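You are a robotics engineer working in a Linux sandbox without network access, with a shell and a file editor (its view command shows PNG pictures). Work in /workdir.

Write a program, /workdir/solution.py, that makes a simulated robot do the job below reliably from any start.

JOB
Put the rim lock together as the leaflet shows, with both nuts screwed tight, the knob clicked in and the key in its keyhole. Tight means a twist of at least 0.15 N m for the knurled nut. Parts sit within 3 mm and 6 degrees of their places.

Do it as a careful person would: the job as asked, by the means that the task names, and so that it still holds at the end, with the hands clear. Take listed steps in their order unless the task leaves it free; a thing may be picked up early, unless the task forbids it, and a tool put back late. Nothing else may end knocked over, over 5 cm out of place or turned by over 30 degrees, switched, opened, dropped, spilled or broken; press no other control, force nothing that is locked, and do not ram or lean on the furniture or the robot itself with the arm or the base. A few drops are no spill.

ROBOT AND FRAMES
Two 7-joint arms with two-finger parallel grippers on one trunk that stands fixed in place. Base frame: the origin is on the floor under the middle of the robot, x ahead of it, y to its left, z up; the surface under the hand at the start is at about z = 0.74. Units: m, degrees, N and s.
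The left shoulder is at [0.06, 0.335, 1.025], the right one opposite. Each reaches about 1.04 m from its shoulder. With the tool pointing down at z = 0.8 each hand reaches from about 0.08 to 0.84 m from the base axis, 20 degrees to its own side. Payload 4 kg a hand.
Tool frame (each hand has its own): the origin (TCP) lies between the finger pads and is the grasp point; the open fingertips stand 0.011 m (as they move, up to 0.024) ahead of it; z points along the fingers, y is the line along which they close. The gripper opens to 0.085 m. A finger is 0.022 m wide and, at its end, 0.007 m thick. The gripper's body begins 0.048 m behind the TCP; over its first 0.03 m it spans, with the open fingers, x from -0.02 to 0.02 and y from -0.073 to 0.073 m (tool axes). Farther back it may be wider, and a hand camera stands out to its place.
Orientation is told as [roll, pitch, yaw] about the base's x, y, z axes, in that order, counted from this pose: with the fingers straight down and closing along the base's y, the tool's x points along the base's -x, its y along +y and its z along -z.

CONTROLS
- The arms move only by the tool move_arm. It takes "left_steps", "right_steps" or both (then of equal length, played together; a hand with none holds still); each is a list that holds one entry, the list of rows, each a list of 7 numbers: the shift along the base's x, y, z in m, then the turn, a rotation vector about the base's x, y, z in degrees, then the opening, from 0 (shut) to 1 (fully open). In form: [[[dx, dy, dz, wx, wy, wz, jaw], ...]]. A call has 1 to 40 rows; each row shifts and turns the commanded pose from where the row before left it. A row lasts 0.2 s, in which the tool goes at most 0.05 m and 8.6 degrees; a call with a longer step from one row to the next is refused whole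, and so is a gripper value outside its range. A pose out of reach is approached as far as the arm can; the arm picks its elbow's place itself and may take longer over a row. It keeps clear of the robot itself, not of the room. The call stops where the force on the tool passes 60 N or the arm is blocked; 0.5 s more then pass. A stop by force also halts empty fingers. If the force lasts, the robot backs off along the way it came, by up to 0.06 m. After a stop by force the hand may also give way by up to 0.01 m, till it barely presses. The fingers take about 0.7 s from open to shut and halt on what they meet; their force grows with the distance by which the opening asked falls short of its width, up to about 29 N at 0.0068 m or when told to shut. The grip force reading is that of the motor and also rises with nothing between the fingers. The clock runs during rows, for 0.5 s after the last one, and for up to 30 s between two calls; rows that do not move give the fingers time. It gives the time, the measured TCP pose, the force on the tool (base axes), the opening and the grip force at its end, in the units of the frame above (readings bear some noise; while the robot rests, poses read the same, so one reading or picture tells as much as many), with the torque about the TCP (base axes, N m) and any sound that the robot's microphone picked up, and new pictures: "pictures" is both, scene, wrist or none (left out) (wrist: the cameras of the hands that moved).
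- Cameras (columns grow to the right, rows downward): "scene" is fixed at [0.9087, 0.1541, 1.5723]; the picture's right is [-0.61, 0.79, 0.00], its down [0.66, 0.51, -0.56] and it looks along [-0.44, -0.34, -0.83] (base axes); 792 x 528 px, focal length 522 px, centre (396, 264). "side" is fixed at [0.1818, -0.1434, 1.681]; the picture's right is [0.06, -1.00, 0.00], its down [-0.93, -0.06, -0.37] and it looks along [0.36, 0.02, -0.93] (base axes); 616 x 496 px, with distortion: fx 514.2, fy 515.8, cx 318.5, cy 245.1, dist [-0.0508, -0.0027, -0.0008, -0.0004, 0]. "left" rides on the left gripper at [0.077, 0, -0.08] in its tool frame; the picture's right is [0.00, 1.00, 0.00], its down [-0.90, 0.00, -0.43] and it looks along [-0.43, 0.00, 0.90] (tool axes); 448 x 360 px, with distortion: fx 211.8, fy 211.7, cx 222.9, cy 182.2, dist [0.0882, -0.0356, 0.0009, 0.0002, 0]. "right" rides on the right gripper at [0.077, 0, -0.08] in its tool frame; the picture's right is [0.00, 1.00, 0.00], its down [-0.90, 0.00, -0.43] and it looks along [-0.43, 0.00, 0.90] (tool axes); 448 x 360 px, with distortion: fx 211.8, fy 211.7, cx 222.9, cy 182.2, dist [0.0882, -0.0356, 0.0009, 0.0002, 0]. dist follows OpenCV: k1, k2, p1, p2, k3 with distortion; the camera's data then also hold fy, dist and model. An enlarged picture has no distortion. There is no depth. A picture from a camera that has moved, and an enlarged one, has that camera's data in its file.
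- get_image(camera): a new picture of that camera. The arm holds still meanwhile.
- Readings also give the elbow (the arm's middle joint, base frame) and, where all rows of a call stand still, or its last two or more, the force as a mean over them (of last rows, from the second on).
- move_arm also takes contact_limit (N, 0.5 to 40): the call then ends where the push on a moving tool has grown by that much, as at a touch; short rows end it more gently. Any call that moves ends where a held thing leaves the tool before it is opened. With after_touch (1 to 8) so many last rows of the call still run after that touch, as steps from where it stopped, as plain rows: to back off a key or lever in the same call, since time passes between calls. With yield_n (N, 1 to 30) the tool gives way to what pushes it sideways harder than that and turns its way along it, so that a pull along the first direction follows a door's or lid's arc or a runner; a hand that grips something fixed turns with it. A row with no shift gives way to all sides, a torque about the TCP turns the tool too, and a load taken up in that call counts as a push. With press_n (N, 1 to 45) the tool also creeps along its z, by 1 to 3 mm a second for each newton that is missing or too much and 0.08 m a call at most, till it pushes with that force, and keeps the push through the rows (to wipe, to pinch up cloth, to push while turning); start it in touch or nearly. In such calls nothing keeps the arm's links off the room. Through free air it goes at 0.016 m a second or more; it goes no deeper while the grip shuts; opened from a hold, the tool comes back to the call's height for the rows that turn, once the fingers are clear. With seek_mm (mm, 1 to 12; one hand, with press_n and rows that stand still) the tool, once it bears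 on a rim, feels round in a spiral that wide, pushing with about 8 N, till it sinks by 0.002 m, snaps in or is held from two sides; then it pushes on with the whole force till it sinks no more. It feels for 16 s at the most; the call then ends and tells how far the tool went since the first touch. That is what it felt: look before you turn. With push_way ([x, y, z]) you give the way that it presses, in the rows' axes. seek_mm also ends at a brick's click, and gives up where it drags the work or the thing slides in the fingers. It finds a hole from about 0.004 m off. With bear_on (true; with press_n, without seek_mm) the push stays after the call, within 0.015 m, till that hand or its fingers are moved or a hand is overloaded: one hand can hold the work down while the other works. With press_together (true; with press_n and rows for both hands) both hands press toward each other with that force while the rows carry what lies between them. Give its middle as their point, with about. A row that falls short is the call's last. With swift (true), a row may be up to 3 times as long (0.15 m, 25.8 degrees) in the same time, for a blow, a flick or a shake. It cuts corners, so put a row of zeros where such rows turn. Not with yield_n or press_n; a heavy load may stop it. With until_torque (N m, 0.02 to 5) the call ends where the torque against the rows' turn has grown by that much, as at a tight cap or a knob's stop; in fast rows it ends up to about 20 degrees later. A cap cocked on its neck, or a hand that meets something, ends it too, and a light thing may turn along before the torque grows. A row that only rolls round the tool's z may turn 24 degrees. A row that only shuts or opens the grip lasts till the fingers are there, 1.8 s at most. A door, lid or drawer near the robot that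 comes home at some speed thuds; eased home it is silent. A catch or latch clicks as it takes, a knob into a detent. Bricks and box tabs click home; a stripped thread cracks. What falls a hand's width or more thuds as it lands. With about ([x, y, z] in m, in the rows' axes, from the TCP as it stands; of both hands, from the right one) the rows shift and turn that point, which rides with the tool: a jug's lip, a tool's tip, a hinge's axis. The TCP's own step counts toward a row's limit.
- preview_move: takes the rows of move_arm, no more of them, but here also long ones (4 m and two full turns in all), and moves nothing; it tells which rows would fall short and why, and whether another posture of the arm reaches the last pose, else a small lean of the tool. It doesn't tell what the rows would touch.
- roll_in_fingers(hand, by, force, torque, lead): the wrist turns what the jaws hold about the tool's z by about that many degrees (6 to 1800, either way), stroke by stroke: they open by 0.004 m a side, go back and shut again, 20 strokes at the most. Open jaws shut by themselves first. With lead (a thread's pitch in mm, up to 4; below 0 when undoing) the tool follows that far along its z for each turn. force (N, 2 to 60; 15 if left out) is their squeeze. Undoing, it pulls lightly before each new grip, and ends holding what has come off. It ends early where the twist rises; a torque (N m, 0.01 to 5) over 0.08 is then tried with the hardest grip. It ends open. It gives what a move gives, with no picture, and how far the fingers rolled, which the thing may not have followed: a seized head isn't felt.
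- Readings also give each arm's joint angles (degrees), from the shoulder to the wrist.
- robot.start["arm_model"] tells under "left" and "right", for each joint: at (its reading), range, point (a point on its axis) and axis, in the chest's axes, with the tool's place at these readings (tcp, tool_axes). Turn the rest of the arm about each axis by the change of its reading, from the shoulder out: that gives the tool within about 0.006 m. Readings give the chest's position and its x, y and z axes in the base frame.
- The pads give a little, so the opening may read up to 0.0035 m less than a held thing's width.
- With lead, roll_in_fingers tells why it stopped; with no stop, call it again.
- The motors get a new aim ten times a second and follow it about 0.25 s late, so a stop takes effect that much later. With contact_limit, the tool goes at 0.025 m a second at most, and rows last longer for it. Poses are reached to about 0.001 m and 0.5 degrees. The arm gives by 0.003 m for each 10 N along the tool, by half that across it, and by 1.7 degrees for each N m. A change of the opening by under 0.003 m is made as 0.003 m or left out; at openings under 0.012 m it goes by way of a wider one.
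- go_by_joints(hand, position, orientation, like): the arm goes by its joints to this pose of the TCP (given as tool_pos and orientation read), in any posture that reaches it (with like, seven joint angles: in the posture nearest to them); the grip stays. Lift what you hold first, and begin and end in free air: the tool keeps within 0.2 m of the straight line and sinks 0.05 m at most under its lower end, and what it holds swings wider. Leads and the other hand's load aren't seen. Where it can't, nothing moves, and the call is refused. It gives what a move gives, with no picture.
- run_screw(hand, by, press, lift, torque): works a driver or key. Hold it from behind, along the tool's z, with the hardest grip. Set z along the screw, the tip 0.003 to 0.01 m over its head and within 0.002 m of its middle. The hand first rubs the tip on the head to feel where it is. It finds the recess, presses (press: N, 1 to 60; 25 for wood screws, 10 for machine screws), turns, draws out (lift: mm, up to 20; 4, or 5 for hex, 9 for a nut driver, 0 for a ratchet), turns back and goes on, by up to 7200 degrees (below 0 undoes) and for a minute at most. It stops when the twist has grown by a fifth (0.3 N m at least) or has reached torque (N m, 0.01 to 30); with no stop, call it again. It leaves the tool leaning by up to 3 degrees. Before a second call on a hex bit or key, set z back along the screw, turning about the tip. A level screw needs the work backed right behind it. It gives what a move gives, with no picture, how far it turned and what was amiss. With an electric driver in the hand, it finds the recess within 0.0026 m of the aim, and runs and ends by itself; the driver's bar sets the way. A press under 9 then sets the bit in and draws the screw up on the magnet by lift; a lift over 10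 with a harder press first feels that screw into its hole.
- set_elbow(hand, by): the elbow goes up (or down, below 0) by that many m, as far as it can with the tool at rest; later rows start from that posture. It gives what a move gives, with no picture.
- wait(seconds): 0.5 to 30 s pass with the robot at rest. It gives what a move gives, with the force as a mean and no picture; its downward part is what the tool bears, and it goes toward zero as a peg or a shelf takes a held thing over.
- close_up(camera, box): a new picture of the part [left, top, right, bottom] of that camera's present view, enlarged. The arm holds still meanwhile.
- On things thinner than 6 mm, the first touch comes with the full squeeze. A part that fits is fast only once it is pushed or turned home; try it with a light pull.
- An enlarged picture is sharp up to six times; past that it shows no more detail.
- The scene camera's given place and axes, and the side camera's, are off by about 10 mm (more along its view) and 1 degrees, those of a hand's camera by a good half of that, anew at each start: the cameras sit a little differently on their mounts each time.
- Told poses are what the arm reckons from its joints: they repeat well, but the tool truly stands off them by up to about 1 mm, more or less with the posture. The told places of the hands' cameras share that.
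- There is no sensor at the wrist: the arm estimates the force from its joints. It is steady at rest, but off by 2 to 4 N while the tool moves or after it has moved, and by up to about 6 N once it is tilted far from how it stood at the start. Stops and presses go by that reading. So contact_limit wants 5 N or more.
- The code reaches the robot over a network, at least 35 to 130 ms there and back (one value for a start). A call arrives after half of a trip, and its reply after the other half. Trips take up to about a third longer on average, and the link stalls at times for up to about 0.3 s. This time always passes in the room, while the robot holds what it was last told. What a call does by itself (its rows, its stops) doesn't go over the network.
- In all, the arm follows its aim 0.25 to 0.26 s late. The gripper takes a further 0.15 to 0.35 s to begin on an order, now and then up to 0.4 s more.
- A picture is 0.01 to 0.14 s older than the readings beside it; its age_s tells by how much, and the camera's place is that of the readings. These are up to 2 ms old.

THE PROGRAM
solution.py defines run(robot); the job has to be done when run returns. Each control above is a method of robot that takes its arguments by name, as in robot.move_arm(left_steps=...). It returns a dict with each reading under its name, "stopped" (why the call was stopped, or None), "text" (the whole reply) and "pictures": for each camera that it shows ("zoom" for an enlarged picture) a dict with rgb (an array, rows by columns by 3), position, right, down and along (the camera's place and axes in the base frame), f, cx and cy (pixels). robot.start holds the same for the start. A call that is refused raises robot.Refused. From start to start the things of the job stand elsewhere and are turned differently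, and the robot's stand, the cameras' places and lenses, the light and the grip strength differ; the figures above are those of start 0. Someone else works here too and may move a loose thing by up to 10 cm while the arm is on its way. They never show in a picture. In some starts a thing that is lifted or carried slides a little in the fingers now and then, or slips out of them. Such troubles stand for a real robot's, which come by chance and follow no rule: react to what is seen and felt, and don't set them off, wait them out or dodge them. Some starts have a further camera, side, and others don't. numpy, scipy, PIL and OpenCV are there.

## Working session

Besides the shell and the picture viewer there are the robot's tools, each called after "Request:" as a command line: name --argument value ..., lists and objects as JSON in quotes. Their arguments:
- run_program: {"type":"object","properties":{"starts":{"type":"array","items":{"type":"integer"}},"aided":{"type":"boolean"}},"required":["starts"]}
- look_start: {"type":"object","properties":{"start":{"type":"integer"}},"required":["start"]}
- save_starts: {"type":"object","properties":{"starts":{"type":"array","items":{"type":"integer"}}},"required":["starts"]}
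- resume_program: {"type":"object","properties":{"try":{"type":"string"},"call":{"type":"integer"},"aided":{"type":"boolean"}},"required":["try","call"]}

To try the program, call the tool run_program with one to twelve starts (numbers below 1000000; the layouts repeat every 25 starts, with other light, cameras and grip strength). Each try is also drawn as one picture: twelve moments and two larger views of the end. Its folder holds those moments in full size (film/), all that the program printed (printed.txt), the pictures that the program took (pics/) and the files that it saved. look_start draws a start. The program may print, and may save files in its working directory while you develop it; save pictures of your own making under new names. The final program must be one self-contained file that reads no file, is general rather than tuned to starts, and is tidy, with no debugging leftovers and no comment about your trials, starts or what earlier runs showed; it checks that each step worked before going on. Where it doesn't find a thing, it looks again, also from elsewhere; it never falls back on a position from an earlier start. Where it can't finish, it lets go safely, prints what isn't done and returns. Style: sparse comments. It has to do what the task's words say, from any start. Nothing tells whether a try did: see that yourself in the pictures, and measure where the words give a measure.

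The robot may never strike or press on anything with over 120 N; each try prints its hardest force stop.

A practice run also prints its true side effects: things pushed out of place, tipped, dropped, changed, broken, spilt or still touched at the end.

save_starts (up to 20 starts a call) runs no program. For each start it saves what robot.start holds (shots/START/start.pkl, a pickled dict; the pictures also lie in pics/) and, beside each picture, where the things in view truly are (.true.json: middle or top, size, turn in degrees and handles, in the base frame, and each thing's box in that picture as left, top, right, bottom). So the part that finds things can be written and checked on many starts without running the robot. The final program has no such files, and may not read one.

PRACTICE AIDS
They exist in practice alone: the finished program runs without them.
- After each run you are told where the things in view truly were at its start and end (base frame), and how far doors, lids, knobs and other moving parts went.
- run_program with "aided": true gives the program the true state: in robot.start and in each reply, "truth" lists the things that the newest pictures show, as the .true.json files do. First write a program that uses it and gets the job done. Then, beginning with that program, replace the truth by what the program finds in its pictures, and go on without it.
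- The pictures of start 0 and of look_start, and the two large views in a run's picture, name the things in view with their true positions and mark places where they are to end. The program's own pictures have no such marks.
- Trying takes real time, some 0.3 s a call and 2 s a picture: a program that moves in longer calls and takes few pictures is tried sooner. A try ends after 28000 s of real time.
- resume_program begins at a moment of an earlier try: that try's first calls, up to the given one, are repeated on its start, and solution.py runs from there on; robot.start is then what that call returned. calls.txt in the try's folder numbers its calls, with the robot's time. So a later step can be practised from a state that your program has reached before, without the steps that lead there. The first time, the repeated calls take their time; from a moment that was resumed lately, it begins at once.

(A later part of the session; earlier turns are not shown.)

Request:
run_program --starts '[50,52,53,54,55,56,57,58]' --aided true

```text
start 50: the program ran to its end; ended at 1681 s after 892 calls; force stops 0; side effects: none; picture: runs/028_start50/film.png
truly, at the start (base frame, m): latch bolt middle [0.448, -0.353, 0.747], turned 67.0 degrees; latch spring middle [0.717, -0.184, 0.745], turned 94.0 degrees; follower middle [0.512, -0.215, 0.75], turned -131.0 degrees; dead bolt middle [0.42, -0.192, 0.747], turned -15.0 degrees; brass lever middle [0.569, 0.051, 0.759], turned -90.0 degrees; blued lever middle [0.607, 0.051, 0.759], turned -90.0 degrees; lock cover middle [0.429, 0.002, 0.747], turned -94.0 degrees; door key middle [0.633, -0.333, 0.784], turned -90.0 degrees; knurled nut middle [0.492, -0.121, 0.746], turned -84.0 degrees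; knurled nut middle [0.731, -0.323, 0.746], turned 116.0 degrees; door knob middle [0.745, 0.007, 0.755], turned -20.0 degrees; door board middle [0.562, 0.22, 0.781], turned -90.0 degrees; oak peg middle [0.47, 0.183, 0.767], turned -90.0 degrees; door board middle [0.602, 0.22, 0.781], turned -90.0 degrees; oak peg middle [0.47, 0.221, 0.767], turned -90.0 degrees; door board middle [0.642, 0.22, 0.781], turned -90.0 degrees
truly, at the end (base frame, m): latch bolt middle [0.633, -0.164, 0.762], turned -90.0 degrees; latch spring middle [0.633, -0.085, 0.76], turned 90.0 degrees; follower middle [0.614, -0.116, 0.762], turned -91.0 degrees; dead bolt middle [0.583, -0.173, 0.762], turned -90.0 degrees; brass lever middle [0.583, -0.154, 0.762], turned -90.0 degrees; blued lever middle [0.583, -0.153, 0.766], turned -89.0 degrees; lock cover middle [0.607, -0.14, 0.783], turned -90.0 degrees; door key middle [0.605, -0.156, 0.788], turned -91.0 degrees; knurled nut middle [0.573, -0.082, 0.784], turned -126.0 degrees; knurled nut middle [0.609, -0.198, 0.784], turned 112.0 degrees; door knob middle [0.609, -0.116, 0.796], turned -91.0 degrees; door stile middle [0.427, 0.54, 0.76], turned -90.0 degrees; door stile middle [0.487, 0.54, 0.76], turned -90.0 degrees; oak peg middle [0.47, 0.259, 0.767], turned -90.0 degrees
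The lock is assembled.

start 52: the program ran to its end; ended at 1518 s after 827 calls; force stops 0; side effects: none; picture: runs/028_start52/film.png
truly, at the start (base frame, m): latch bolt middle [0.391, -0.195, 0.747], turned -26.0 degrees; latch spring middle [0.524, 0.005, 0.753], turned -169.0 degrees; follower middle [0.661, -0.185, 0.75], turned -144.0 degrees; dead bolt middle [0.399, -0.301, 0.747], turned -31.0 degrees; brass lever middle [0.519, 0.051, 0.759], turned -90.0 degrees; blued lever middle [0.557, 0.051, 0.759], turned -90.0 degrees; lock cover middle [0.401, 0.049, 0.747], turned 124.0 degrees; door key middle [0.583, -0.333, 0.784], turned -90.0 degrees; knurled nut middle [0.497, -0.232, 0.746], turned 135.0 degrees; knurled nut middle [0.657, -0.337, 0.746], turned 2.0 degrees; door knob middle [0.662, -0.079, 0.755], turned -131.0 degrees; oak peg middle [0.42, 0.183, 0.767], turned -90.0 degrees; door board middle [0.512, 0.22, 0.781], turned -90.0 degrees; oak peg middle [0.42, 0.221, 0.767], turned -90.0 degrees; door board middle [0.552, 0.22, 0.781], turned -90.0 degrees; oak peg middle [0.42, 0.259, 0.767], turned -90.0 degrees
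truly, at the end (base frame, m): latch bolt middle [0.582, -0.163, 0.762], turned -90.0 degrees; latch spring middle [0.584, -0.084, 0.76], turned -90.0 degrees; follower middle [0.564, -0.116, 0.762], turned -90.0 degrees; dead bolt middle [0.533, -0.172, 0.762], turned -90.0 degrees; brass lever middle [0.534, -0.153, 0.762], turned -90.0 degrees; blued lever middle [0.533, -0.153, 0.766], turned -90.0 degrees; lock cover middle [0.556, -0.14, 0.783], turned -90.0 degrees; door key middle [0.555, -0.156, 0.788], turned -89.0 degrees; knurled nut middle [0.559, -0.198, 0.784], turned 111.0 degrees; knurled nut middle [0.523, -0.082, 0.784], turned -4.0 degrees; door knob middle [0.559, -0.116, 0.796], turned 87.0 degrees; door stile middle [0.377, 0.54, 0.76], turned -90.0 degrees; door stile middle [0.437, 0.54, 0.76], turned -90.0 degrees; oak peg middle [0.42, 0.259, 0.767], turned -90.0 degrees; setting plate middle [0.494, -0.8, 0.761], turned -90.0 degrees
The lock is assembled.

start 53: the program ran to its end; ended at 1792 s after 1000 calls; force stops 0; side effects: none; picture: runs/028_start53/film.png
truly, at the start (base frame, m): latch bolt middle [0.521, 0.022, 0.747], turned 84.0 degrees; latch spring middle [0.729, 0.237, 0.745], turned 0.0 degrees; follower middle [0.742, 0.038, 0.75], turned 133.0 degrees; dead bolt middle [0.514, -0.215, 0.747], turned 170.0 degrees; brass lever middle [0.569, 0.201, 0.759], turned -90.0 degrees; blued lever middle [0.607, 0.201, 0.759], turned -90.0 degrees; lock cover middle [0.438, 0.206, 0.747], turned 42.0 degrees; door key middle [0.633, -0.183, 0.784], turned -90.0 degrees; knurled nut middle [0.429, -0.095, 0.746], turned -41.0 degrees; knurled nut middle [0.66, -0.107, 0.754], turned 17.0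 degrees; door knob middle [0.738, 0.173, 0.755], turned 54.0 degrees; oak peg middle [0.47, 0.333, 0.767], turned -90.0 degrees; door board middle [0.562, 0.37, 0.781], turned -90.0 degrees; oak peg middle [0.47, 0.371, 0.767], turned -90.0 degrees; door board middle [0.602, 0.37, 0.781], turned -90.0 degrees; oak peg middle [0.47, 0.409, 0.767], turned -90.0 degrees
truly, at the end (base frame, m): latch bolt middle [0.632, -0.014, 0.762], turned -90.0 degrees; latch spring middle [0.633, 0.066, 0.76], turned -90.0 degrees; follower middle [0.614, 0.034, 0.762], turned -85.0 degrees; dead bolt middle [0.583, -0.023, 0.762], turned -90.0 degrees; brass lever middle [0.584, -0.003, 0.762], turned -90.0 degrees; blued lever middle [0.583, -0.003, 0.766], turned -90.0 degrees; lock cover middle [0.607, 0.01, 0.783], turned -90.0 degrees; door key middle [0.606, -0.006, 0.788], turned -90.0 degrees; knurled nut middle [0.573, 0.068, 0.784], turned 101.0 degrees; knurled nut middle [0.609, -0.048, 0.784], turned 8.0 degrees; door knob middle [0.609, 0.034, 0.796], turned 95.0 degrees; door stile middle [0.427, 0.69, 0.76], turned -90.0 degrees; oak peg middle [0.47, 0.409, 0.767], turned -90.0 degrees; door stile middle [0.487, 0.69, 0.76], turned -90.0 degrees; oak peg middle [0.47, 0.371, 0.767], turned -90.0 degrees; setting plate middle [0.544, -0.65, 0.761], turned -90.0 degrees
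The lock is assembled.

start 54: the program ran to its end; ended at 1415 s after 717 calls; force stops 0; side effects: none; picture: runs/028_start54/film.png
truly, at the start (base frame, m): latch bolt middle [0.415, -0.294, 0.747], turned 161.0 degrees; latch spring middle [0.602, 0.167, 0.745], turned -47.0 degrees; follower middle [0.606, 0.046, 0.759], turned 104.0 degrees; dead bolt middle [0.672, -0.282, 0.747], turned 69.0 degrees; brass lever middle [0.519, 0.101, 0.759], turned -90.0 degrees; blued lever middle [0.557, 0.101, 0.759], turned -90.0 degrees; lock cover middle [0.404, 0.0, 0.747], turned 170.0 degrees; door key middle [0.583, -0.283, 0.784], turned -90.0 degrees; knurled nut middle [0.441, -0.143, 0.746], turned -109.0 degrees; knurled nut middle [0.446, -0.219, 0.746], turned 69.0 degrees; door knob middle [0.689, -0.073, 0.755], turned 43.0 degrees; door board middle [0.512, 0.27, 0.781], turned -90.0 degrees; door board middle [0.552, 0.27, 0.781], turned -90.0 degrees; door board middle [0.592, 0.27, 0.781], turned -90.0 degrees; door board middle [0.632, 0.27, 0.781], turned -90.0 degrees; oak peg middle [0.42, 0.233, 0.767], turned -90.0 degrees
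truly, at the end (base frame, m): latch bolt middle [0.582, -0.114, 0.762], turned -90.0 degrees; latch spring middle [0.584, -0.035, 0.76], turned -90.0 degrees; follower middle [0.564, -0.066, 0.762], turned -90.0 degrees; dead bolt middle [0.533, -0.123, 0.762], turned -90.0 degrees; brass lever middle [0.533, -0.104, 0.762], turned -91.0 degrees; blued lever middle [0.534, -0.103, 0.766], turned -90.0 degrees; lock cover middle [0.557, -0.09, 0.783], turned -90.0 degrees; door key middle [0.555, -0.107, 0.788], turned -90.0 degrees; knurled nut middle [0.523, -0.032, 0.784], turned -132.0 degrees; knurled nut middle [0.559, -0.148, 0.784], turned 41.0 degrees; door knob middle [0.559, -0.066, 0.796], turned 88.0 degrees; door stile middle [0.377, 0.59, 0.76], turned -90.0 degrees; door stile middle [0.437, 0.59, 0.76], turned -90.0 degrees; oak peg middle [0.42, 0.309, 0.767], turned -90.0 degrees; oak peg middle [0.42, 0.271, 0.767], turned -90.0 degrees; oak peg middle [0.419, 0.853, 0.767], turned -90.0 degrees
The lock is assembled.

start 55: the program ran to its end; ended at 1997 s after 1119 calls; force stops 0; side effects: none; picture: runs/028_start55/film.png
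truly, at the start (base frame, m): latch bolt middle [0.376, -0.252, 0.747], turned 138.0 degrees; latch spring middle [0.521, -0.111, 0.753], turned -129.0 degrees; follower middle [0.641, 0.072, 0.748], turned -88.0 degrees; dead bolt middle [0.378, -0.105, 0.747], turned -81.0 degrees; brass lever middle [0.52, 0.2, 0.759], turned -90.0 degrees; blued lever middle [0.558, 0.2, 0.759], turned -90.0 degrees; lock cover middle [0.404, 0.22, 0.747], turned -141.0 degrees; door key middle [0.583, -0.184, 0.784], turned -90.0 degrees; knurled nut middle [0.456, -0.097, 0.746], turned -50.0 degrees; knurled nut middle [0.612, 0.143, 0.754], turned -49.0 degrees; door knob middle [0.5, 0.031, 0.787], turned -100.0 degrees; door board middle [0.512, 0.37, 0.781], turned -90.0 degrees; door board middle [0.552, 0.37, 0.781], turned -90.0 degrees; oak peg middle [0.42, 0.333, 0.767], turned -90.0 degrees; door board middle [0.592, 0.37, 0.781], turned -90.0 degrees; oak peg middle [0.42, 0.371, 0.767], turned -90.0 degrees
truly, at the end (base frame, m): latch bolt middle [0.582, -0.014, 0.762], turned -90.0 degrees; latch spring middle [0.584, 0.065, 0.76], turned 90.0 degrees; follower middle [0.564, 0.035, 0.762], turned -85.0 degrees; dead bolt middle [0.533, -0.023, 0.762], turned -90.0 degrees; brass lever middle [0.533, -0.003, 0.762], turned -90.0 degrees; blued lever middle [0.534, -0.004, 0.766], turned -90.0 degrees; lock cover middle [0.557, 0.01, 0.783], turned -90.0 degrees; door key middle [0.556, -0.006, 0.788], turned -90.0 degrees; knurled nut middle [0.523, 0.068, 0.784], turned -60.0 degrees; knurled nut middle [0.559, -0.048, 0.784], turned -90.0 degrees; door knob middle [0.559, 0.034, 0.796], turned -85.0 degrees; door stile middle [0.377, 0.69, 0.76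], turned -90.0 degrees; oak peg middle [0.42, 0.409, 0.767], turned -90.0 degrees; door stile middle [0.437, 0.69, 0.76], turned -90.0 degrees; oak peg middle [0.42, 0.371, 0.767], turned -90.0 degrees; setting plate middle [0.494, -0.65, 0.761], turned -90.0 degrees
The lock is assembled.

start 56: the program ran to its end; ended at 1451 s after 783 calls; force stops 0; side effects: none; picture: runs/028_start56/film.png
truly, at the start (base frame, m): latch bolt middle [0.673, 0.036, 0.747], turned 91.0 degrees; latch spring middle [0.671, 0.308, 0.745], turned 104.0 degrees; follower middle [0.414, -0.053, 0.75], turned 78.0 degrees; dead bolt middle [0.388, 0.101, 0.747], turned 137.0 degrees; brass lever middle [0.52, 0.25, 0.759], turned -90.0 degrees; blued lever middle [0.558, 0.25, 0.759], turned -90.0 degrees; lock cover middle [0.402, 0.26, 0.747], turned -112.0 degrees; door key middle [0.583, -0.134, 0.784], turned -90.0 degrees; knurled nut middle [0.664, 0.164, 0.746], turned 41.0 degrees; knurled nut middle [0.386, -0.097, 0.746], turned -123.0 degrees; door knob middle [0.674, -0.152, 0.755], turned 96.0 degrees; oak peg middle [0.42, 0.383, 0.767], turned -90.0 degrees; door board middle [0.512, 0.42, 0.781], turned -90.0 degrees; door board middle [0.552, 0.42, 0.781], turned -90.0 degrees; oak peg middle [0.42, 0.421, 0.767], turned -90.0 degrees; door board middle [0.592, 0.42, 0.781], turned -90.0 degrees
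truly, at the end (base frame, m): latch bolt middle [0.582, 0.035, 0.762], turned -90.0 degrees; latch spring middle [0.584, 0.116, 0.76], turned 91.0 degrees; follower middle [0.564, 0.084, 0.762], turned -92.0 degrees; dead bolt middle [0.533, 0.027, 0.762], turned -90.0 degrees; brass lever middle [0.534, 0.046, 0.762], turned -90.0 degrees; blued lever middle [0.534, 0.047, 0.766], turned -90.0 degrees; lock cover middle [0.557, 0.06, 0.783], turned -90.0 degrees; door key middle [0.556, 0.044, 0.788], turned -90.0 degrees; knurled nut middle [0.559, 0.002, 0.784], turned 3.0 degrees; knurled nut middle [0.523, 0.118, 0.784], turned -103.0 degrees; door knob middle [0.559, 0.084, 0.796], turned 88.0 degrees; oak peg middle [0.42, 0.459, 0.767], turned -90.0 degrees; oak peg middle [0.42, 0.421, 0.767], turned -90.0 degrees; setting plate middle [0.494, -0.6, 0.761], turned -90.0 degrees; oak peg middle [0.42, 0.383, 0.767], turned -90.0 degrees; drum clamp plate middle [0.494, -0.652, 0.762], turned -90.0 degrees
The lock is assembled.

start 57: the program ran to its end; ended at 2015 s after 1018 calls; force stops 0; side effects: none; picture: runs/028_start57/film.png
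truly, at the start (base frame, m): latch bolt middle [0.526, -0.001, 0.747], turned 118.0 degrees; latch spring middle [0.577, 0.12, 0.745], turned -30.0 degrees; follower middle [0.763, 0.03, 0.75], turned 18.0 degrees; dead bolt middle [0.515, -0.122, 0.747], turned 73.0 degrees; brass lever middle [0.62, 0.2, 0.759], turned -90.0 degrees; blued lever middle [0.658, 0.2, 0.759], turned -90.0 degrees; lock cover middle [0.501, 0.214, 0.747], turned -3.0 degrees; door key middle [0.683, -0.184, 0.784], turned -90.0 degrees; knurled nut middle [0.605, -0.077, 0.746], turned -174.0 degrees; knurled nut middle [0.434, -0.199, 0.746], turned -9.0 degrees; door knob middle [0.756, -0.068, 0.755], turned 18.0 degrees; oak peg middle [0.52, 0.333, 0.767], turned -90.0 degrees; oak peg middle [0.52, 0.371, 0.767], turned -90.0 degrees; door board middle [0.612, 0.37, 0.781], turned -90.0 degrees; oak peg middle [0.52, 0.409, 0.767], turned -90.0 degrees; door board middle [0.652, 0.37, 0.781], turned -90.0 degrees
truly, at the end (base frame, m): latch bolt middle [0.682, -0.014, 0.762], turned -90.0 degrees; latch spring middle [0.684, 0.066, 0.76], turned -88.0 degrees; follower middle [0.664, 0.034, 0.762], turned -88.0 degrees; dead bolt middle [0.633, -0.023, 0.762], turned -90.0 degrees; brass lever middle [0.634, -0.003, 0.762], turned -91.0 degrees; blued lever middle [0.633, -0.004, 0.766], turned -90.0 degrees; lock cover middle [0.657, 0.01, 0.783], turned -90.0 degrees; door key middle [0.656, -0.006, 0.788], turned -90.0 degrees; knurled nut middle [0.659, -0.048, 0.784], turned 125.0 degrees; knurled nut middle [0.623, 0.068, 0.784], turned -4.0 degrees; door knob middle [0.659, 0.034, 0.796], turned -88.0 degrees; door stile middle [0.477, 0.69, 0.76], turned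 -90.0 degrees; oak peg middle [0.52, 0.409, 0.767], turned -90.0 degrees; oak peg middle [0.52, 0.371, 0.767], turned -90.0 degrees; door stile middle [0.537, 0.69, 0.76], turned -90.0 degrees; oak peg middle [0.52, 0.333, 0.767], turned -90.0 degrees
The lock is assembled.

start 58: the program ran to its end; ended at 2383 s after 1123 calls; force stops 0; side effects: none; picture: runs/028_start58/film.png
truly, at the start (base frame, m): latch bolt middle [0.568, -0.367, 0.747], turned -179.0 degrees; latch spring middle [0.583, -0.06, 0.745], turned 70.0 degrees; follower middle [0.529, -0.055, 0.75], turned -13.0 degrees; dead bolt middle [0.585, -0.131, 0.747], turned -151.0 degrees; brass lever middle [0.669, 0.051, 0.759], turned -90.0 degrees; blued lever middle [0.707, 0.051, 0.759], turned -90.0 degrees; lock cover middle [0.545, 0.065, 0.747], turned -47.0 degrees; door key middle [0.733, -0.333, 0.784], turned -90.0 degrees; knurled nut middle [0.598, -0.307, 0.746], turned 148.0 degrees; knurled nut middle [0.808, -0.236, 0.746], turned -28.0 degrees; door knob middle [0.844, 0.003, 0.755], turned -29.0 degrees; oak peg middle [0.57, 0.183, 0.767], turned -90.0 degrees; oak peg middle [0.57, 0.221, 0.767], turned -90.0 degrees; oak peg middle [0.57, 0.259, 0.767], turned -90.0 degrees; door board middle [0.662, 0.22, 0.781], turned -90.0 degrees; door board middle [0.702, 0.22, 0.781], turned -90.0 degrees
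truly, at the end (base frame, m): latch bolt middle [0.733, -0.164, 0.762], turned -90.0 degrees; latch spring middle [0.734, -0.085, 0.76], turned 90.0 degrees; follower middle [0.714, -0.116, 0.762], turned -89.0 degrees; dead bolt middle [0.683, -0.173, 0.762], turned -90.0 degrees; brass lever middle [0.684, -0.154, 0.762], turned -90.0 degrees; blued lever middle [0.684, -0.154, 0.766], turned -90.0 degrees; lock cover middle [0.707, -0.139, 0.783], turned -90.0 degrees; door key middle [0.707, -0.156, 0.788], turned -90.0 degrees; knurled nut middle [0.673, -0.082, 0.784], turned 77.0 degrees; knurled nut middle [0.709, -0.198, 0.784], turned -79.0 degrees; door knob middle [0.709, -0.116, 0.796], turned 91.0 degrees; door stile middle [0.527, 0.54, 0.76], turned -90.0 degrees; door stile middle [0.587, 0.54, 0.76], turned -90.0 degrees
The lock is assembled.
```

```bash
cd /workdir && for s in 50 52 53 54 55 56 57 58; do echo "=== $s"; grep -E "SABOTAGE|!!|DRAG|TAKE OUT|STAND|REFUSED" runs/028_start$s/log.txt | cut -c1-170; done
```

```text
=== 50
 119 !! Trying again: the dead bolt slipped out of the fingers.
 151 !! Trying again: the door knob slipped out of the fingers.
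 154 !! Trying again: the door knob slipped out of the fingers.
 223 !! Trying again: the door knob slipped out of the fingers.
 276 STAND UP right 2.1 tilts 21 18
 290 STAND UP right 2.6 tilts 21 18
 293 !! The lock is assembled.
=== 52
   7    REFUSED it found no way there; nothing moved
 121 SABOTAGE latch bolt 0.76 [ 34.16 -15.67  71.6 ]
 121 !! Trying again: the latch bolt slipped out of the fingers.
 149 SABOTAGE blued lever 0.63 [-60.35  -2.75  70.25]
 149 !! Trying again: the blued lever slipped out of the fingers.
 199    REFUSED it found no way there; nothing moved
 209 !! The lock is assembled.
=== 53
 105 SABOTAGE latch bolt 0.67 [24.47 -4.77 78.38]
 105 !! Trying again: the latch bolt slipped out of the fingers.
 150 SABOTAGE blued lever 0.64 [-65.64  -8.13  70.96]
 150 !! Trying again: the blued lever slipped out of the fingers.
 162 TAKE OUT follower
 173 !! Trying again: the fingers met something on the way to the blued lever.
 183 !! Trying again: the blued lever is not where it was.
 221 SABOTAGE knurled nut 0.59 [  2.39 -75.4   67.21]
 221 !! Trying again: the knurled nut slipped out of the fingers.
 245 STAND UP right 2.9 tilts 2 9
 249 !! The lock is assembled.
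=== 54
 178 SABOTAGE knurled nut 0.77 [ 69.26 -18.01  80.35]
 178 !! Trying again: the knurled nut slipped out of the fingers.
 201 STAND UP right 2.2 tilts 22 18
 204 !! The lock is assembled.
=== 55
 172 SABOTAGE follower 0.71 [164.9  -49.5   57.37]
 172 !! Trying again: the follower slipped out of the fingers.
 221 SABOTAGE dead bolt 0.63 [ 55.98 -75.53  60.75]
 221 !! Trying again: the dead bolt slipped out of the fingers.
 243    REFUSED it found no way there; nothing moved
 249 SABOTAGE brass lever 0.79 [-36.54 -21.92  73.7 ]
 249 !! Trying again: the brass lever slipped out of the fingers.
 265 TAKE OUT follower
 290    REFUSED it found no way there; nothing moved
 291 !! Trying again: the brass lever was not gripped.
 344 STAND UP right 2.6 tilts 31 9
 347 !! The lock is assembled.
=== 56
  96 SABOTAGE latch spring 0.77 [-95.51  53.69  66.32]
  96 !! Trying again: the latch spring slipped out of the fingers.
 171 SABOTAGE blued lever 0.82 [-18.93 -13.71  71.45]
 171 !! Trying again: the blued lever slipped out of the fingers.
 209 SABOTAGE door knob 0.64 [211.7  -52.96  84.56]
 209 !! Trying again: the door knob slipped out of the fingers.
 257    REFUSED it found no way there; nothing moved
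 265 !! The lock is assembled.
=== 57
  99 !! Trying again: the latch spring is not where it was.
 245 SABOTAGE latch bolt 0.54 [ 26.98 -30.36  80.59]
 245 !! Trying again: the latch bolt slipped out of the fingers.
 264 SABOTAGE brass lever 0.68 [-59.47 -19.08  69.42]
 264 !! Trying again: the brass lever slipped out of the fingers.
 282 !! Trying again: the brass lever was not gripped.
 291 SABOTAGE blued lever 0.92 [ -6.76 -19.04  76.86]
 291 !! Trying again: the blued lever slipped out of the fingers.
 382 SABOTAGE knurled nut 0.62 [  76.58 -222.7    86.27]
 382 !! Trying again: the knurled nut slipped out of the fingers.
 455    REFUSED it found no way there; nothing moved
 465 !! The lock is assembled.
=== 58
 107 SABOTAGE latch bolt 0.6 [115.48 -10.48  74.53]
 107 !! Trying again: the latch bolt slipped out of the fingers.
 144 SABOTAGE brass lever 0.76 [-33.5  -20.34  68.31]
 144 !! Trying again: the brass lever slipped out of the fingers.
 161 TAKE OUT follower
 197 SABOTAGE knurled nut 0.5 [ 63.86 -53.45  64.75]
 197 !! Trying again: the knurled nut slipped out of the fingers.
 225 !! Trying again: the knurled nut has turned in the fingers.
 278 !! Trying again: the knurled nut slipped out of the fingers.
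 291 !! The lock is assembled.
```

```bash
cd /workdir && for s in 53 55; do echo "=== $s"; awk '/SAVE door knob/{p=1} /SAVE door key/{p=0} p' runs/028_start$s/log.txt | cut -c1-250; grep -E "misfit follower" runs/028_start$s/log.txt; done
```

```text
=== 53
 230 == SAVE door knob call 833 clock 997.3 1530.0
 232  inspect door knob 0.7 [-162.64  130.84   15.07] moved [-0.6   0.67  2.1 ] up [0.89 0.33 0.31] fall -0.1
 232       [v118 inspect door knob] ERR [-0.22 -0.79  0.09] tilt 72/72 yaw 45/54
 232       [v119 inspect door knob] ERR [-0.22 -0.79  0.09] tilt 72/72 yaw 45/54
 232  misfit door knob [-138.64  128.84  -41.53] 72.0
 232 PLAN door knob right 6.4 open 44.0 53.0 tilts 37 36 skew 0 tip [-6.08 -3.73 48.39] to [-24.    2.   56.6] [-0. -0.  1.]
 233  hover 0.62 [ 0.03 -0.71 -0.23] 0.4
 233       [v120 hover door knob] ERR [-0.19 -1.49 -0.14] tilt 72/72 yaw 45/54
 233  closed 43.5 44.0 [ 0.01 -0.35  0.05 -0.01 -0.1  -0.01]
 233    slid 0.72 [ 0.06 -0.13 -0.03] [-0.18  0.2  -0.29] 0.4
 233    slid 0.72 [ 0.07 -0.13 -0.03] [-0.74  0.23 -1.06] 1.0
 233    slid 0.73 [ 0.12 -0.15 -0.11] [-4.81  0.28 -6.74] 4.9
 233  case 0.67 [ 0.49 -0.31  0.33 -0.05 -0.07 -0.24]
 233       [v121 held door knob] ERR tool [ 0.02 -0.37 -0.87] tilt 0/0 yaw 91/96
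 234  case 0.72 [0.39 0.43 0.2  0.11 0.04 0.02]
 235    slid2 0.69 [0.08 0.   0.03] [-0.23  0.2  -0.29] 0.4
 235    slid2 0.71 [ 0.02 -0.22  0.28] [-3.88  0.16 -5.38] 3.9
 235    slid2 0.71 [ 0.04 -0.    0.23] [-4.53  0.19 -6.27] 4.4
 235       [v122 side door knob] ERR tool [ 0.58 -0.77  0.4 ] tilt 0/0 yaw 91/96
 235  held 0.69 doubt [0.08 0.   0.03] [-0.23  0.2  -0.29]
 235    trim [ 0.2  -0.11  0.  ]
 235    slid 0.72 [-0.03 -0.13 -0.03] [-0.09  0.1  -0.2 ] 0.3
 235    slid 0.72 [-0.01 -0.13 -0.07] [-0.42  0.12 -0.6 ] 0.6
 235    slid 0.72 [ 0.03 -0.17 -0.14] [-3.85  0.05 -5.4 ] 3.8
 236  case 0.67 [-0.1  -0.08 -0.41 -0.03 -0.03 -0.05]
 236       [v123 held door knob] ERR tool [-0.17 -0.11  0.04] tilt 0/0 yaw 90/95
 236  case 0.72 [0.72 0.55 0.45 0.12 0.07 0.1 ]
 237    slid2 0.7 [-0.01  0.    0.06] [ 0.01 -0.09 -0.02] 0.1
 237    slid2 0.71 [-0.06 -0.2   0.22] [-2.95 -0.12 -4.12] 3.1
 237    slid2 0.71 [-0.03 -0.03  0.17] [-3.64 -0.08 -5.11] 3.6
 237       [v124 side door knob] ERR tool [-0.12 -0.06  0.14] tilt 0/0 yaw 90/95
 237  held 0.7 doubt [-0.01  0.    0.06] [ 0.01 -0.09 -0.02]
 237    trim [-0.19  0.29 -0.  ]
 237  down False short 1.69 miss [0.1 0.6] F [-3.3  1.2  3.7]
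 237    stopped: stopped in row 17 (right hand): the force on the tool changed by as much as was asked; the commanded F [-2.2 -0.2  0.6]
 237    SOUND 895 heard: snap
 237    press None [-10.1  -5.7  28. ] [ 0.9   1.14 -1.7 ] ['clock: 1637.3', 'heard: snap']
 237  case 0.78 [ 0.08  0.08  0.37  0.07 -0.03 -0.14]
 238       [v125 seated door knob] ERR [0.55 0.77 0.93] tilt 2/0 yaw 90/95
 238  misfit door knob [-1.42  0.38  0.32] 2.3
 238  seated 0.64
 141  misfit follower [ -3.48 128.71 -11.62] 138.3
 143  misfit follower [-0.03  0.18  1.27] 0.3
 171  misfit follower [ 244.47 -136.14  -11.51] 31.2
 175  misfit follower [ 244.23 -136.15  -11.54] 31.1
 180  misfit follower [ 244.34 -136.01  -11.52] 31.1
 182  misfit follower [0.06 0.   1.21] 0.6
 215  misfit follower [ 0.1  -0.27  0.69] 0.8
=== 55
 322 == SAVE door knob call 967 clock 1746.0 1151.4
 324  inspect door knob 0.71 [ -21.31 -170.19   15.78] moved [-0.49  1.54  0.65] up [0.61 0.73 0.29] fall -0.1
 324       [v132 inspect door knob] ERR [-0.41  0.16  0.41] tilt 73/73 yaw 91/-87
 324       [v133 inspect door knob] ERR [-0.41  0.16  0.41] tilt 73/73 yaw 91/-87
 324  misfit door knob [   2.69 -172.19  -40.82] 73.3
 324 PLAN door knob right 4.5 open 44.0 53.0 tilts 37 36 skew 0 tip [-4.32 -5.17 48.18] to [-24.    2.   56.6] [-0.  0.  1.]
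 324  hover 0.62 [ 0.41  0.3  -0.23] 0.3
 324       [v134 hover door knob] ERR [0.   0.47 0.18] tilt 73/73 yaw 91/-87
 324  closed 42.4 44.0 [ 0.06  0.28  0.43 -0.02  0.21  0.08]
 325    slid 0.72 [ 0.19  0.22 -0.05] [-0.13  0.22 -0.01] 0.5
 325    slid 0.67 [-0.2   0.28  0.47] [-0.11 -1.82 -0.17] 2.0
 325    slid 0.73 [ 0.17  0.24 -0.01] [-0.59  0.25 -0.59] 0.8
 325  case 0.65 [-0.42  0.24  0.38 -0.04  0.04  0.  ]
 325       [v135 held door knob] ERR tool [ 0.56  0.36 -0.45] tilt 0/0 yaw 90/-85
 325  held 0.72  [ 0.19  0.22 -0.05] [-0.13  0.22 -0.01]
 325    trim [0.12 0.17 0.  ]
 326    slid 0.66 [0.   0.01 0.02] [ 0.01 -0.12 -0.08] 0.1
 326    slid 0.71 [-0.01  0.02  0.01] [-2.42 -0.19 -3.52] 2.5
 326    slid 0.72 [ 0.    0.03 -0.01] [-2.92 -0.2  -4.2 ] 2.9
 326  case 0.69 [-0.2   0.01 -0.01 -0.06  0.04  0.03]
 326       [v136 held door knob] ERR tool [-0.27  0.36 -0.48] tilt 0/0 yaw 94/-85
 326  case 0.6 [ 0.67 -0.18  0.08  0.11 -0.03 -0.25]
 327    slid2 0.67 [-0.05  0.01  0.17] [ 0.13 -0.17 -0.1 ] 0.3
 327    slid2 0.68 [-0.02  0.07  0.24] [-2.16 -0.18 -3.31] 2.4
 327    slid2 0.68 [-0.05  0.1   0.27] [-2.19 -0.18 -3.35] 2.5
 327       [v137 side door knob] ERR tool [ 0.28  0.15 -0.47] tilt 0/0 yaw 90/-85
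 327  held 0.67 doubt [-0.05  0.01  0.17] [ 0.13 -0.17 -0.1 ]
 327    trim [-0.08  0.2   0.  ]
 327    stopped: stopped in row 18 (right hand): the force on the tool changed by as much as was asked; the commanded F [ 1.4 -0.2 -0.4]
 327  down True short 0.91 miss [ 0.07 -0.08] F [ 1.4 -0.2 -0.4]
 327    stopped: stopped in row 17 (right hand): the force on the tool changed by as much as was asked; the commanded F [0.4 0.1 0. ]
 327    SOUND 1021 heard: snap
 327    press None [-5.8 -5.9 27.9] [ 1.07  0.56 -1.6 ] ['clock: 1844.7', 'heard: snap']
 328  case 0.8 [ 0.2   0.06  0.51 -0.1   0.   -0.07]
 328       [v138 seated door knob] ERR [-0.3   0.55  0.43] tilt 2/0 yaw 90/-85
 328  misfit door knob [-0.56 -0.08  0.21] 1.8
 328  seated 0.66
 141  misfit follower [-37.21  76.95 -14.01] 111.3
 198  misfit follower [265.68 -57.93 -14.21] 170.0
 208  misfit follower [ 263.29 -136.18  -11.44] 120.5
 210  misfit follower [0.21 0.56 0.79] 1.4
 276  misfit follower [ 264.03 -136.93  -11.38] 29.1
 282  misfit follower [ 264.01 -136.98  -11.44] 28.9
 284  misfit follower [ 0.19 -0.09  0.24] 1.2
 311  misfit follower [ 0.27 -0.02  0.59] 0.5
```

```bash
cd /workdir && ls runs/028_start53 | grep -v -E "^[sv][0-9]+" ; cat runs/028_start53/printed.txt | head; for d in runs/02[4-8]_*; do echo -n "$d: "; grep -E "seated door knob\] ERR" $d/log.txt | tail -1 | sed 's/.*tilt/tilt/'; echo; done | grep -v "^$"; sed -n '/def knob_shape/,/^def key_shape/p;/def follower_shape/,/^def dead/p' src/c_shapes.py
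```

```text
calls.txt
film
film.png
log.txt
pics
printed.txt
solution.py
The lock is assembled.
runs/024_start9: 
runs/025_start9: 
runs/026_start10: tilt 1/0 yaw 180/179
runs/026_start2: tilt 1/0 yaw 180/178
runs/026_start3: tilt 2/0 yaw -90/-88
runs/026_start5: tilt 3/0 yaw 91/-180
runs/026_start6: tilt 2/0 yaw -179/90
runs/026_start7: tilt 2/0 yaw -90/-91
runs/026_start8: tilt 1/0 yaw 90/90
runs/026_start9: tilt 2/0 yaw 180/179
runs/027_start25: tilt 2/0 yaw 91/90
runs/027_start26: tilt 1/0 yaw 180/-179
runs/027_start27: 
runs/027_start28: 
runs/027_start29: 
runs/027_start30: 
runs/027_start31: 
runs/027_start32: 
runs/027_start33: tilt 2/0 yaw 90/91
runs/027_start34: tilt 2/0 yaw -180/179
runs/027_start35: 
runs/027_start36: tilt 1/0 yaw 90/91
runs/028_start50: tilt 2/0 yaw 0/-91
runs/028_start52: tilt 0/0 yaw 90/87
runs/028_start53: tilt 2/0 yaw 90/95
runs/028_start54: tilt 1/0 yaw 90/88
runs/028_start55: tilt 2/0 yaw 90/-85
runs/028_start56: tilt 2/0 yaw -90/88
runs/028_start57: tilt 1/0 yaw -91/-88
runs/028_start58: tilt 1/0 yaw 90/91
def follower_shape():
    square = rect(-4.3, 4.3, -4.3, 4.3)
    return Model([lathe(BRASS, 0, 0, [(6, 0), (6, 2.7)], square),
                  lathe(BRASS, 0, 0, [(8.9, 2.7), (8.9, 19.6), (8.4, 20.3)], square),
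                  box(BRASS, -3.3, 3.3, 8.2, 18.2, 2.7, 10.6)])


def dead_bolt_shape():
def knob_shape():
    profile = [(11, 30), (11, 34), (7.5, 37), (7.5, 44), (16, 47.3), (22, 55), (22, 61.5), (17.3, 68.5), (8, 71.4),
               (1, 72)]
    return Model([box(STEEL, -3.8, 3.8, -3.8, 3.8, 0, 30), lathe(BRASS, 0, 0, profile, n=32)])


def key_shape():
```

```bash
cd /workdir && cat src/d_fit.py
```

```text
# Pictures, and fitting models to the edges in them.

def sample(image, u, v):
    return cv2.remap(image, u.astype(np.float32), v.astype(np.float32), cv2.INTER_LINEAR)


def tensor(image):
    gx, gy = (cv2.Scharr(image, cv2.CV_32F, *d, scale=1 / 32) for d in ((1, 0), (0, 1)))
    return np.dstack([(gx * gx).sum(2), (gx * gy).sum(2), (gy * gy).sum(2)])


def across(J, nx, ny):
    """Strength of the edge with this normal, less that of a crossing one."""
    normal = J[..., 0] * nx * nx + 2 * J[..., 1] * nx * ny + J[..., 2] * ny * ny
    other = J[..., 0] + J[..., 2] - normal
    return np.maximum(np.sqrt(np.maximum(normal, 0)) - np.sqrt(np.maximum(other, 0)), 0)


def join(tiles):
    """One picture from overlapping ones that were taken from the same place."""
    if len(tiles) == 1:
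        return tiles[0]
    f = np.mean([t['f'] for t in tiles])
    size = np.array(tiles[0]['rgb'].shape[1::-1])
    corners = np.array([(np.array([[0, 0], size - 1]) - [t['cx'], t['cy']]) * f / t['f'] for t in tiles])
    lo, hi = corners[:, 0].min(0), corners[:, 1].max(0)
    u, v = np.meshgrid(*[np.minimum(np.arange(n), np.arange(n)[::-1]) + 0.1 for n in size])
    feather = (np.minimum(u, 20) * np.minimum(v, 20))[..., None]
    total = 0
    for t in tiles:
        k = f / t['f']
        warp = np.array([[k, 0, -k * t['cx'] - lo[0]], [0, k, -k * t['cy'] - lo[1]]])
        total += cv2.warpAffine(np.dstack([t['rgb'] * feather, feather]).astype(np.float32), warp,
                                tuple((hi - lo).astype(int)))
    covered = total[..., 3] > 0.005
    nearest = ndimage.distance_transform_edt(~covered, return_distances=False, return_indices=True)
    total = total[tuple(nearest)]
    return dict(rgb=np.rint(total[..., :3] / total[..., 3:]).astype(np.uint8), f=f, cx=-lo[0], cy=-lo[1])


class View:
    """An undistorted picture from a hand's camera; the fingers hide part of it."""

    def __init__(self, picture, tool, camera, width):
        self.T, self.tool, self.hiding = tool @ camera, tool, [(hand_shape(round(width)), tool)]
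        self.f, self.c = picture['f'], np.array([picture['cx'], picture['cy']])
        self.width = width  # dev
        self.rgb = np.asarray(picture['rgb'])
        self.size = np.array(self.rgb.shape[1::-1])
        self.J = tensor(cv2.GaussianBlur(np.sqrt(self.rgb.astype(np.float32) + 10), (0, 0), 0.8))
        self.grain = max(0.03, np.percentile(np.sqrt(self.J[..., 0] + self.J[..., 2]), 35))

    @property
    def eye(self):
        return self.T[:3, 3]

    def project(self, points):
        c = apply(inv(self.T), points)
        return self.f * c[..., :2] / np.maximum(c[..., 2:], 1e-3) + self.c, c[..., 2]

    def rays(self, uv):
        return np.c_[(uv - self.c) / self.f, np.ones(len(uv))] @ self.T[:3, :3].T

    def inside(self, uv, margin=2):
        return ((uv > margin) & (uv < self.size - 1 - margin)).all(-1)

    def trace(self, model, T, others, reach, most):
        """Edge strength along the normals of the model's visible edge points."""
        k = model.outline(apply(inv(T), self.eye))
        k = k[self.inside(self.project(apply(T, model.points[k]))[0])][:2 * most]
        points = apply(T, model.points[k])
        seen = in_sight([(model, T), *others, *self.hiding], self.eye, points)
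        k, points = k[seen][:most], points[seen][:most]
        if len(k) < 8:
            return None
        uv, depth = self.project(points)
        n = unit(self.project(points + 1e-4 * model.tangent[k] @ T[:3, :3].T)[0] - uv)[:, ::-1] * [1, -1]
        scale = self.f / np.median(depth)
        half = int(np.clip(reach * scale, 4, 70))
        s = np.arange(-half, half + 1)
        J = sample(self.J, uv[:, :1] + s * n[:, :1], uv[:, 1:] + s * n[:, 1:])
        strength = across(J, n[:, :1], n[:, 1:])
        # How far a point's picture moves along its normal when the point moves.
        push = np.c_[n * self.f, -(n * (uv - self.c)).sum(1)] / depth[:, None] @ self.T[:3, :3].T
        return Trace(k, points, push, strength, half, scale, self.grain, n)


class Trace:
    def __init__(self, index, points, push, strength, half, scale, grain, normals):
        self.index = index  # dev
        self.points, self.push, self.half, self.scale, self.normals = points, push, half, scale, normals
        a, b, c = strength[:, :-2], strength[:, 1:-1], strength[:, 2:]
        peak = (b >= a) & (b > c)
        self.offset = np.arange(1 - half, half) + np.where(peak, (a - c) / np.minimum(2 * (a - 2 * b + c), -1e-9), 0)
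        self.weight = peak * b ** 2 / (b ** 2 + (2 * grain) ** 2) * (0.75 + 0.25 * np.minimum(b / (12 * grain), 1))
        self.tolerance = max(0.8, 0.2 * MM * scale)

    def match(self, shift, width):
        w = self.weight * np.exp(-0.5 * ((self.offset - shift[:, None]) / width) ** 2)
        best = np.arange(len(w)), w.argmax(1)
        return self.offset[best], w[best]

    def support(self, shifts, width):
        """Mean edge evidence for many candidate shifts of the points."""
        r = int(2 * width + 1)
        bell = np.exp(-0.5 * (np.arange(-r, r + 1) / width) ** 2)
        padded = np.pad(self.weight, ((0, 0), (2 * r, 2 * r)))
        n = self.weight.shape[1] + 2 * r
        field = np.max([padded[:, i:i + n] * g for i, g in enumerate(bell)], 0)
        column = np.clip(np.rint(shifts + self.half - 1 + r), 0, n - 1).astype(int)
        return field[np.arange(len(field)), column].mean(1)

    def score(self, shift):
        """The share of points on edges, in the direction where that is least."""
        w = self.match(shift, 1.3 * self.tolerance)[1]
        facing = (self.normals @ circle(0, 0, 1, 16)[:8].T) ** 4
        return (w @ facing / (facing.sum(0) + 2)).min() / 2 + w.mean() / 2

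    def jacobian(self, pivot):
        return np.c_[self.push @ pivot[:3, :3], np.cross(self.points - pivot[:3, 3], self.push) @ pivot[:3, :3]]


def search(traces, jacobians, spread, play, rng):
    """Random search for the small motion that puts most edge points on edges."""
    best, cov = np.zeros(len(spread)), np.diag(spread ** 2)
    for _ in range(4):
        x = best + rng.standard_normal((500, len(spread))) @ np.linalg.cholesky(cov).T
        x[0] = best
        score = -0.004 * ((x / spread) ** 2).sum(1)
        for t, J in zip(traces, jacobians):
            width = max(t.tolerance, 0.8 * play * t.scale, 0.3 * np.sqrt(((J @ cov) * J).sum(1).mean()))
            score += t.support(x @ J.T, width) / len(traces)
        top = x[np.argsort(-score)[:20]]
        best, cov = top[0], 0.7 * np.cov(top.T) + 0.06 * cov
    return best


def solve(traces, jacobians, x, prior, bias, widths):
    for width in widths:
        H, g = np.diag(1 / prior ** 2), -bias / prior ** 2
        for t, J in zip(traces, jacobians):
            offset, w = t.match(J @ x, width * t.tolerance)
            w = w * min(1, 60 / len(w)) / t.tolerance ** 2
            H, g = H + J.T @ (J * w[:, None]), g + J.T @ (w * offset)
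        x = np.linalg.solve(H, g)
    return x


def fit(model, T, views, spread, others=(), pads=None, rounds=3, most=260, play=0.5):
    """Refines a pose; spread is how far off it may be (mm and degrees). Also returns the share of edges found.

    Each of several views may itself be out of place by play. The pose of a held part is in tool axes and its
    spread in those of the pads; how large it looks is not trusted.
    """
    spread = np.array(spread, float) * np.repeat([MM, np.pi / 180], 3)
    play = play * MM if len(views) > 1 else 1e-6
    prior = np.r_[spread, np.tile([play, play, 3 * play if pads is None else 3 * MM], len(views))]
    frames = [np.eye(4) if pads is None else view.tool for view in views]
    sights = [swing(UP, apply(frame @ T, model.centre) - view.eye) for frame, view in zip(frames, views)]
    total, score, rng = np.zeros(len(prior)), 0, np.random.default_rng(0)
    for i in range(rounds):
        reach = 2.5 * (spread[:3].max() + model.radius * spread[3:].max() / 2) / (1 + 2 * i) + play
        pivot = pose(apply(T, model.centre)) if pads is None else pads
        traces, jacobians = [], []
        for view, frame, sight, own in zip(views, frames, sights, np.arange(6, len(prior)).reshape(-1, 3)):
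            frame = pose(sight @ total[own]) @ frame
            t = view.trace(model, frame @ T, others, reach, most)
            if t:
                J = np.zeros((len(t.points), len(prior)))
                J[:, :6], J[:, own] = t.jacobian(frame @ pivot), t.push @ sight
                traces.append(t)
                jacobians.append(J)
        if not traces:
            return T, 0
        x = np.zeros(len(prior))
        if i < rounds - 1:
            x[:6] = search(traces, [J[:, :6] for J in jacobians], spread / (1 + 3 * i), play * (i == 0), rng)
        x = solve(traces, jacobians, x, prior, total, (2.5, 1.8, 1.3, 1.3))
        total += x
        T = pivot @ twist(x[:6]) @ inv(pivot) @ T
        score = np.average([t.score(J @ x) for t, J in zip(traces, jacobians)], weights=[len(J) for J in jacobians])
    return T, score


def likeliest(fits, default=None):
    return max(fits, key=lambda f: f[1], default=default)


def apart(model, A, B):
    """The most that any corner of the model differs between two poses."""
    return np.linalg.norm(apply(A, model.corners) - apply(B, model.corners), axis=1).max()


def leaning(model, T):
    """The pose tipped to four sides."""
    middle, level = pose(apply(T, model.centre)), turn(UP, heading(T))
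    return [middle @ pose(R=turn(axis, a)) @ inv(middle) @ T for axis in level.T[:2] for a in (-18, 18)]


def hue(model, T, views):
    """Near one if the model's brass and blued faces have their colours in the pictures, less if not."""
    right = []
    for view in views:
        uv = view.project(apply(T, 0.9 * model.points[:150] + 0.1 * model.centre))[0]
        uv = uv[view.inside(uv)]
        if len(uv):
            colours = cast([(model, T)], view.eye, view.rays(uv))[1]
            r, _, b = sample(view.rgb, uv[:, :1], uv[:, 1:])[:, 0].T.astype(float)
            right += [*((r > 1.7 * b) | (r > 190))[colours == BRASS], *(b > 1.1 * r)[colours == BLUE]]
    return min(1, 0.4 + 1.5 * np.mean(right)) if right else 1
```

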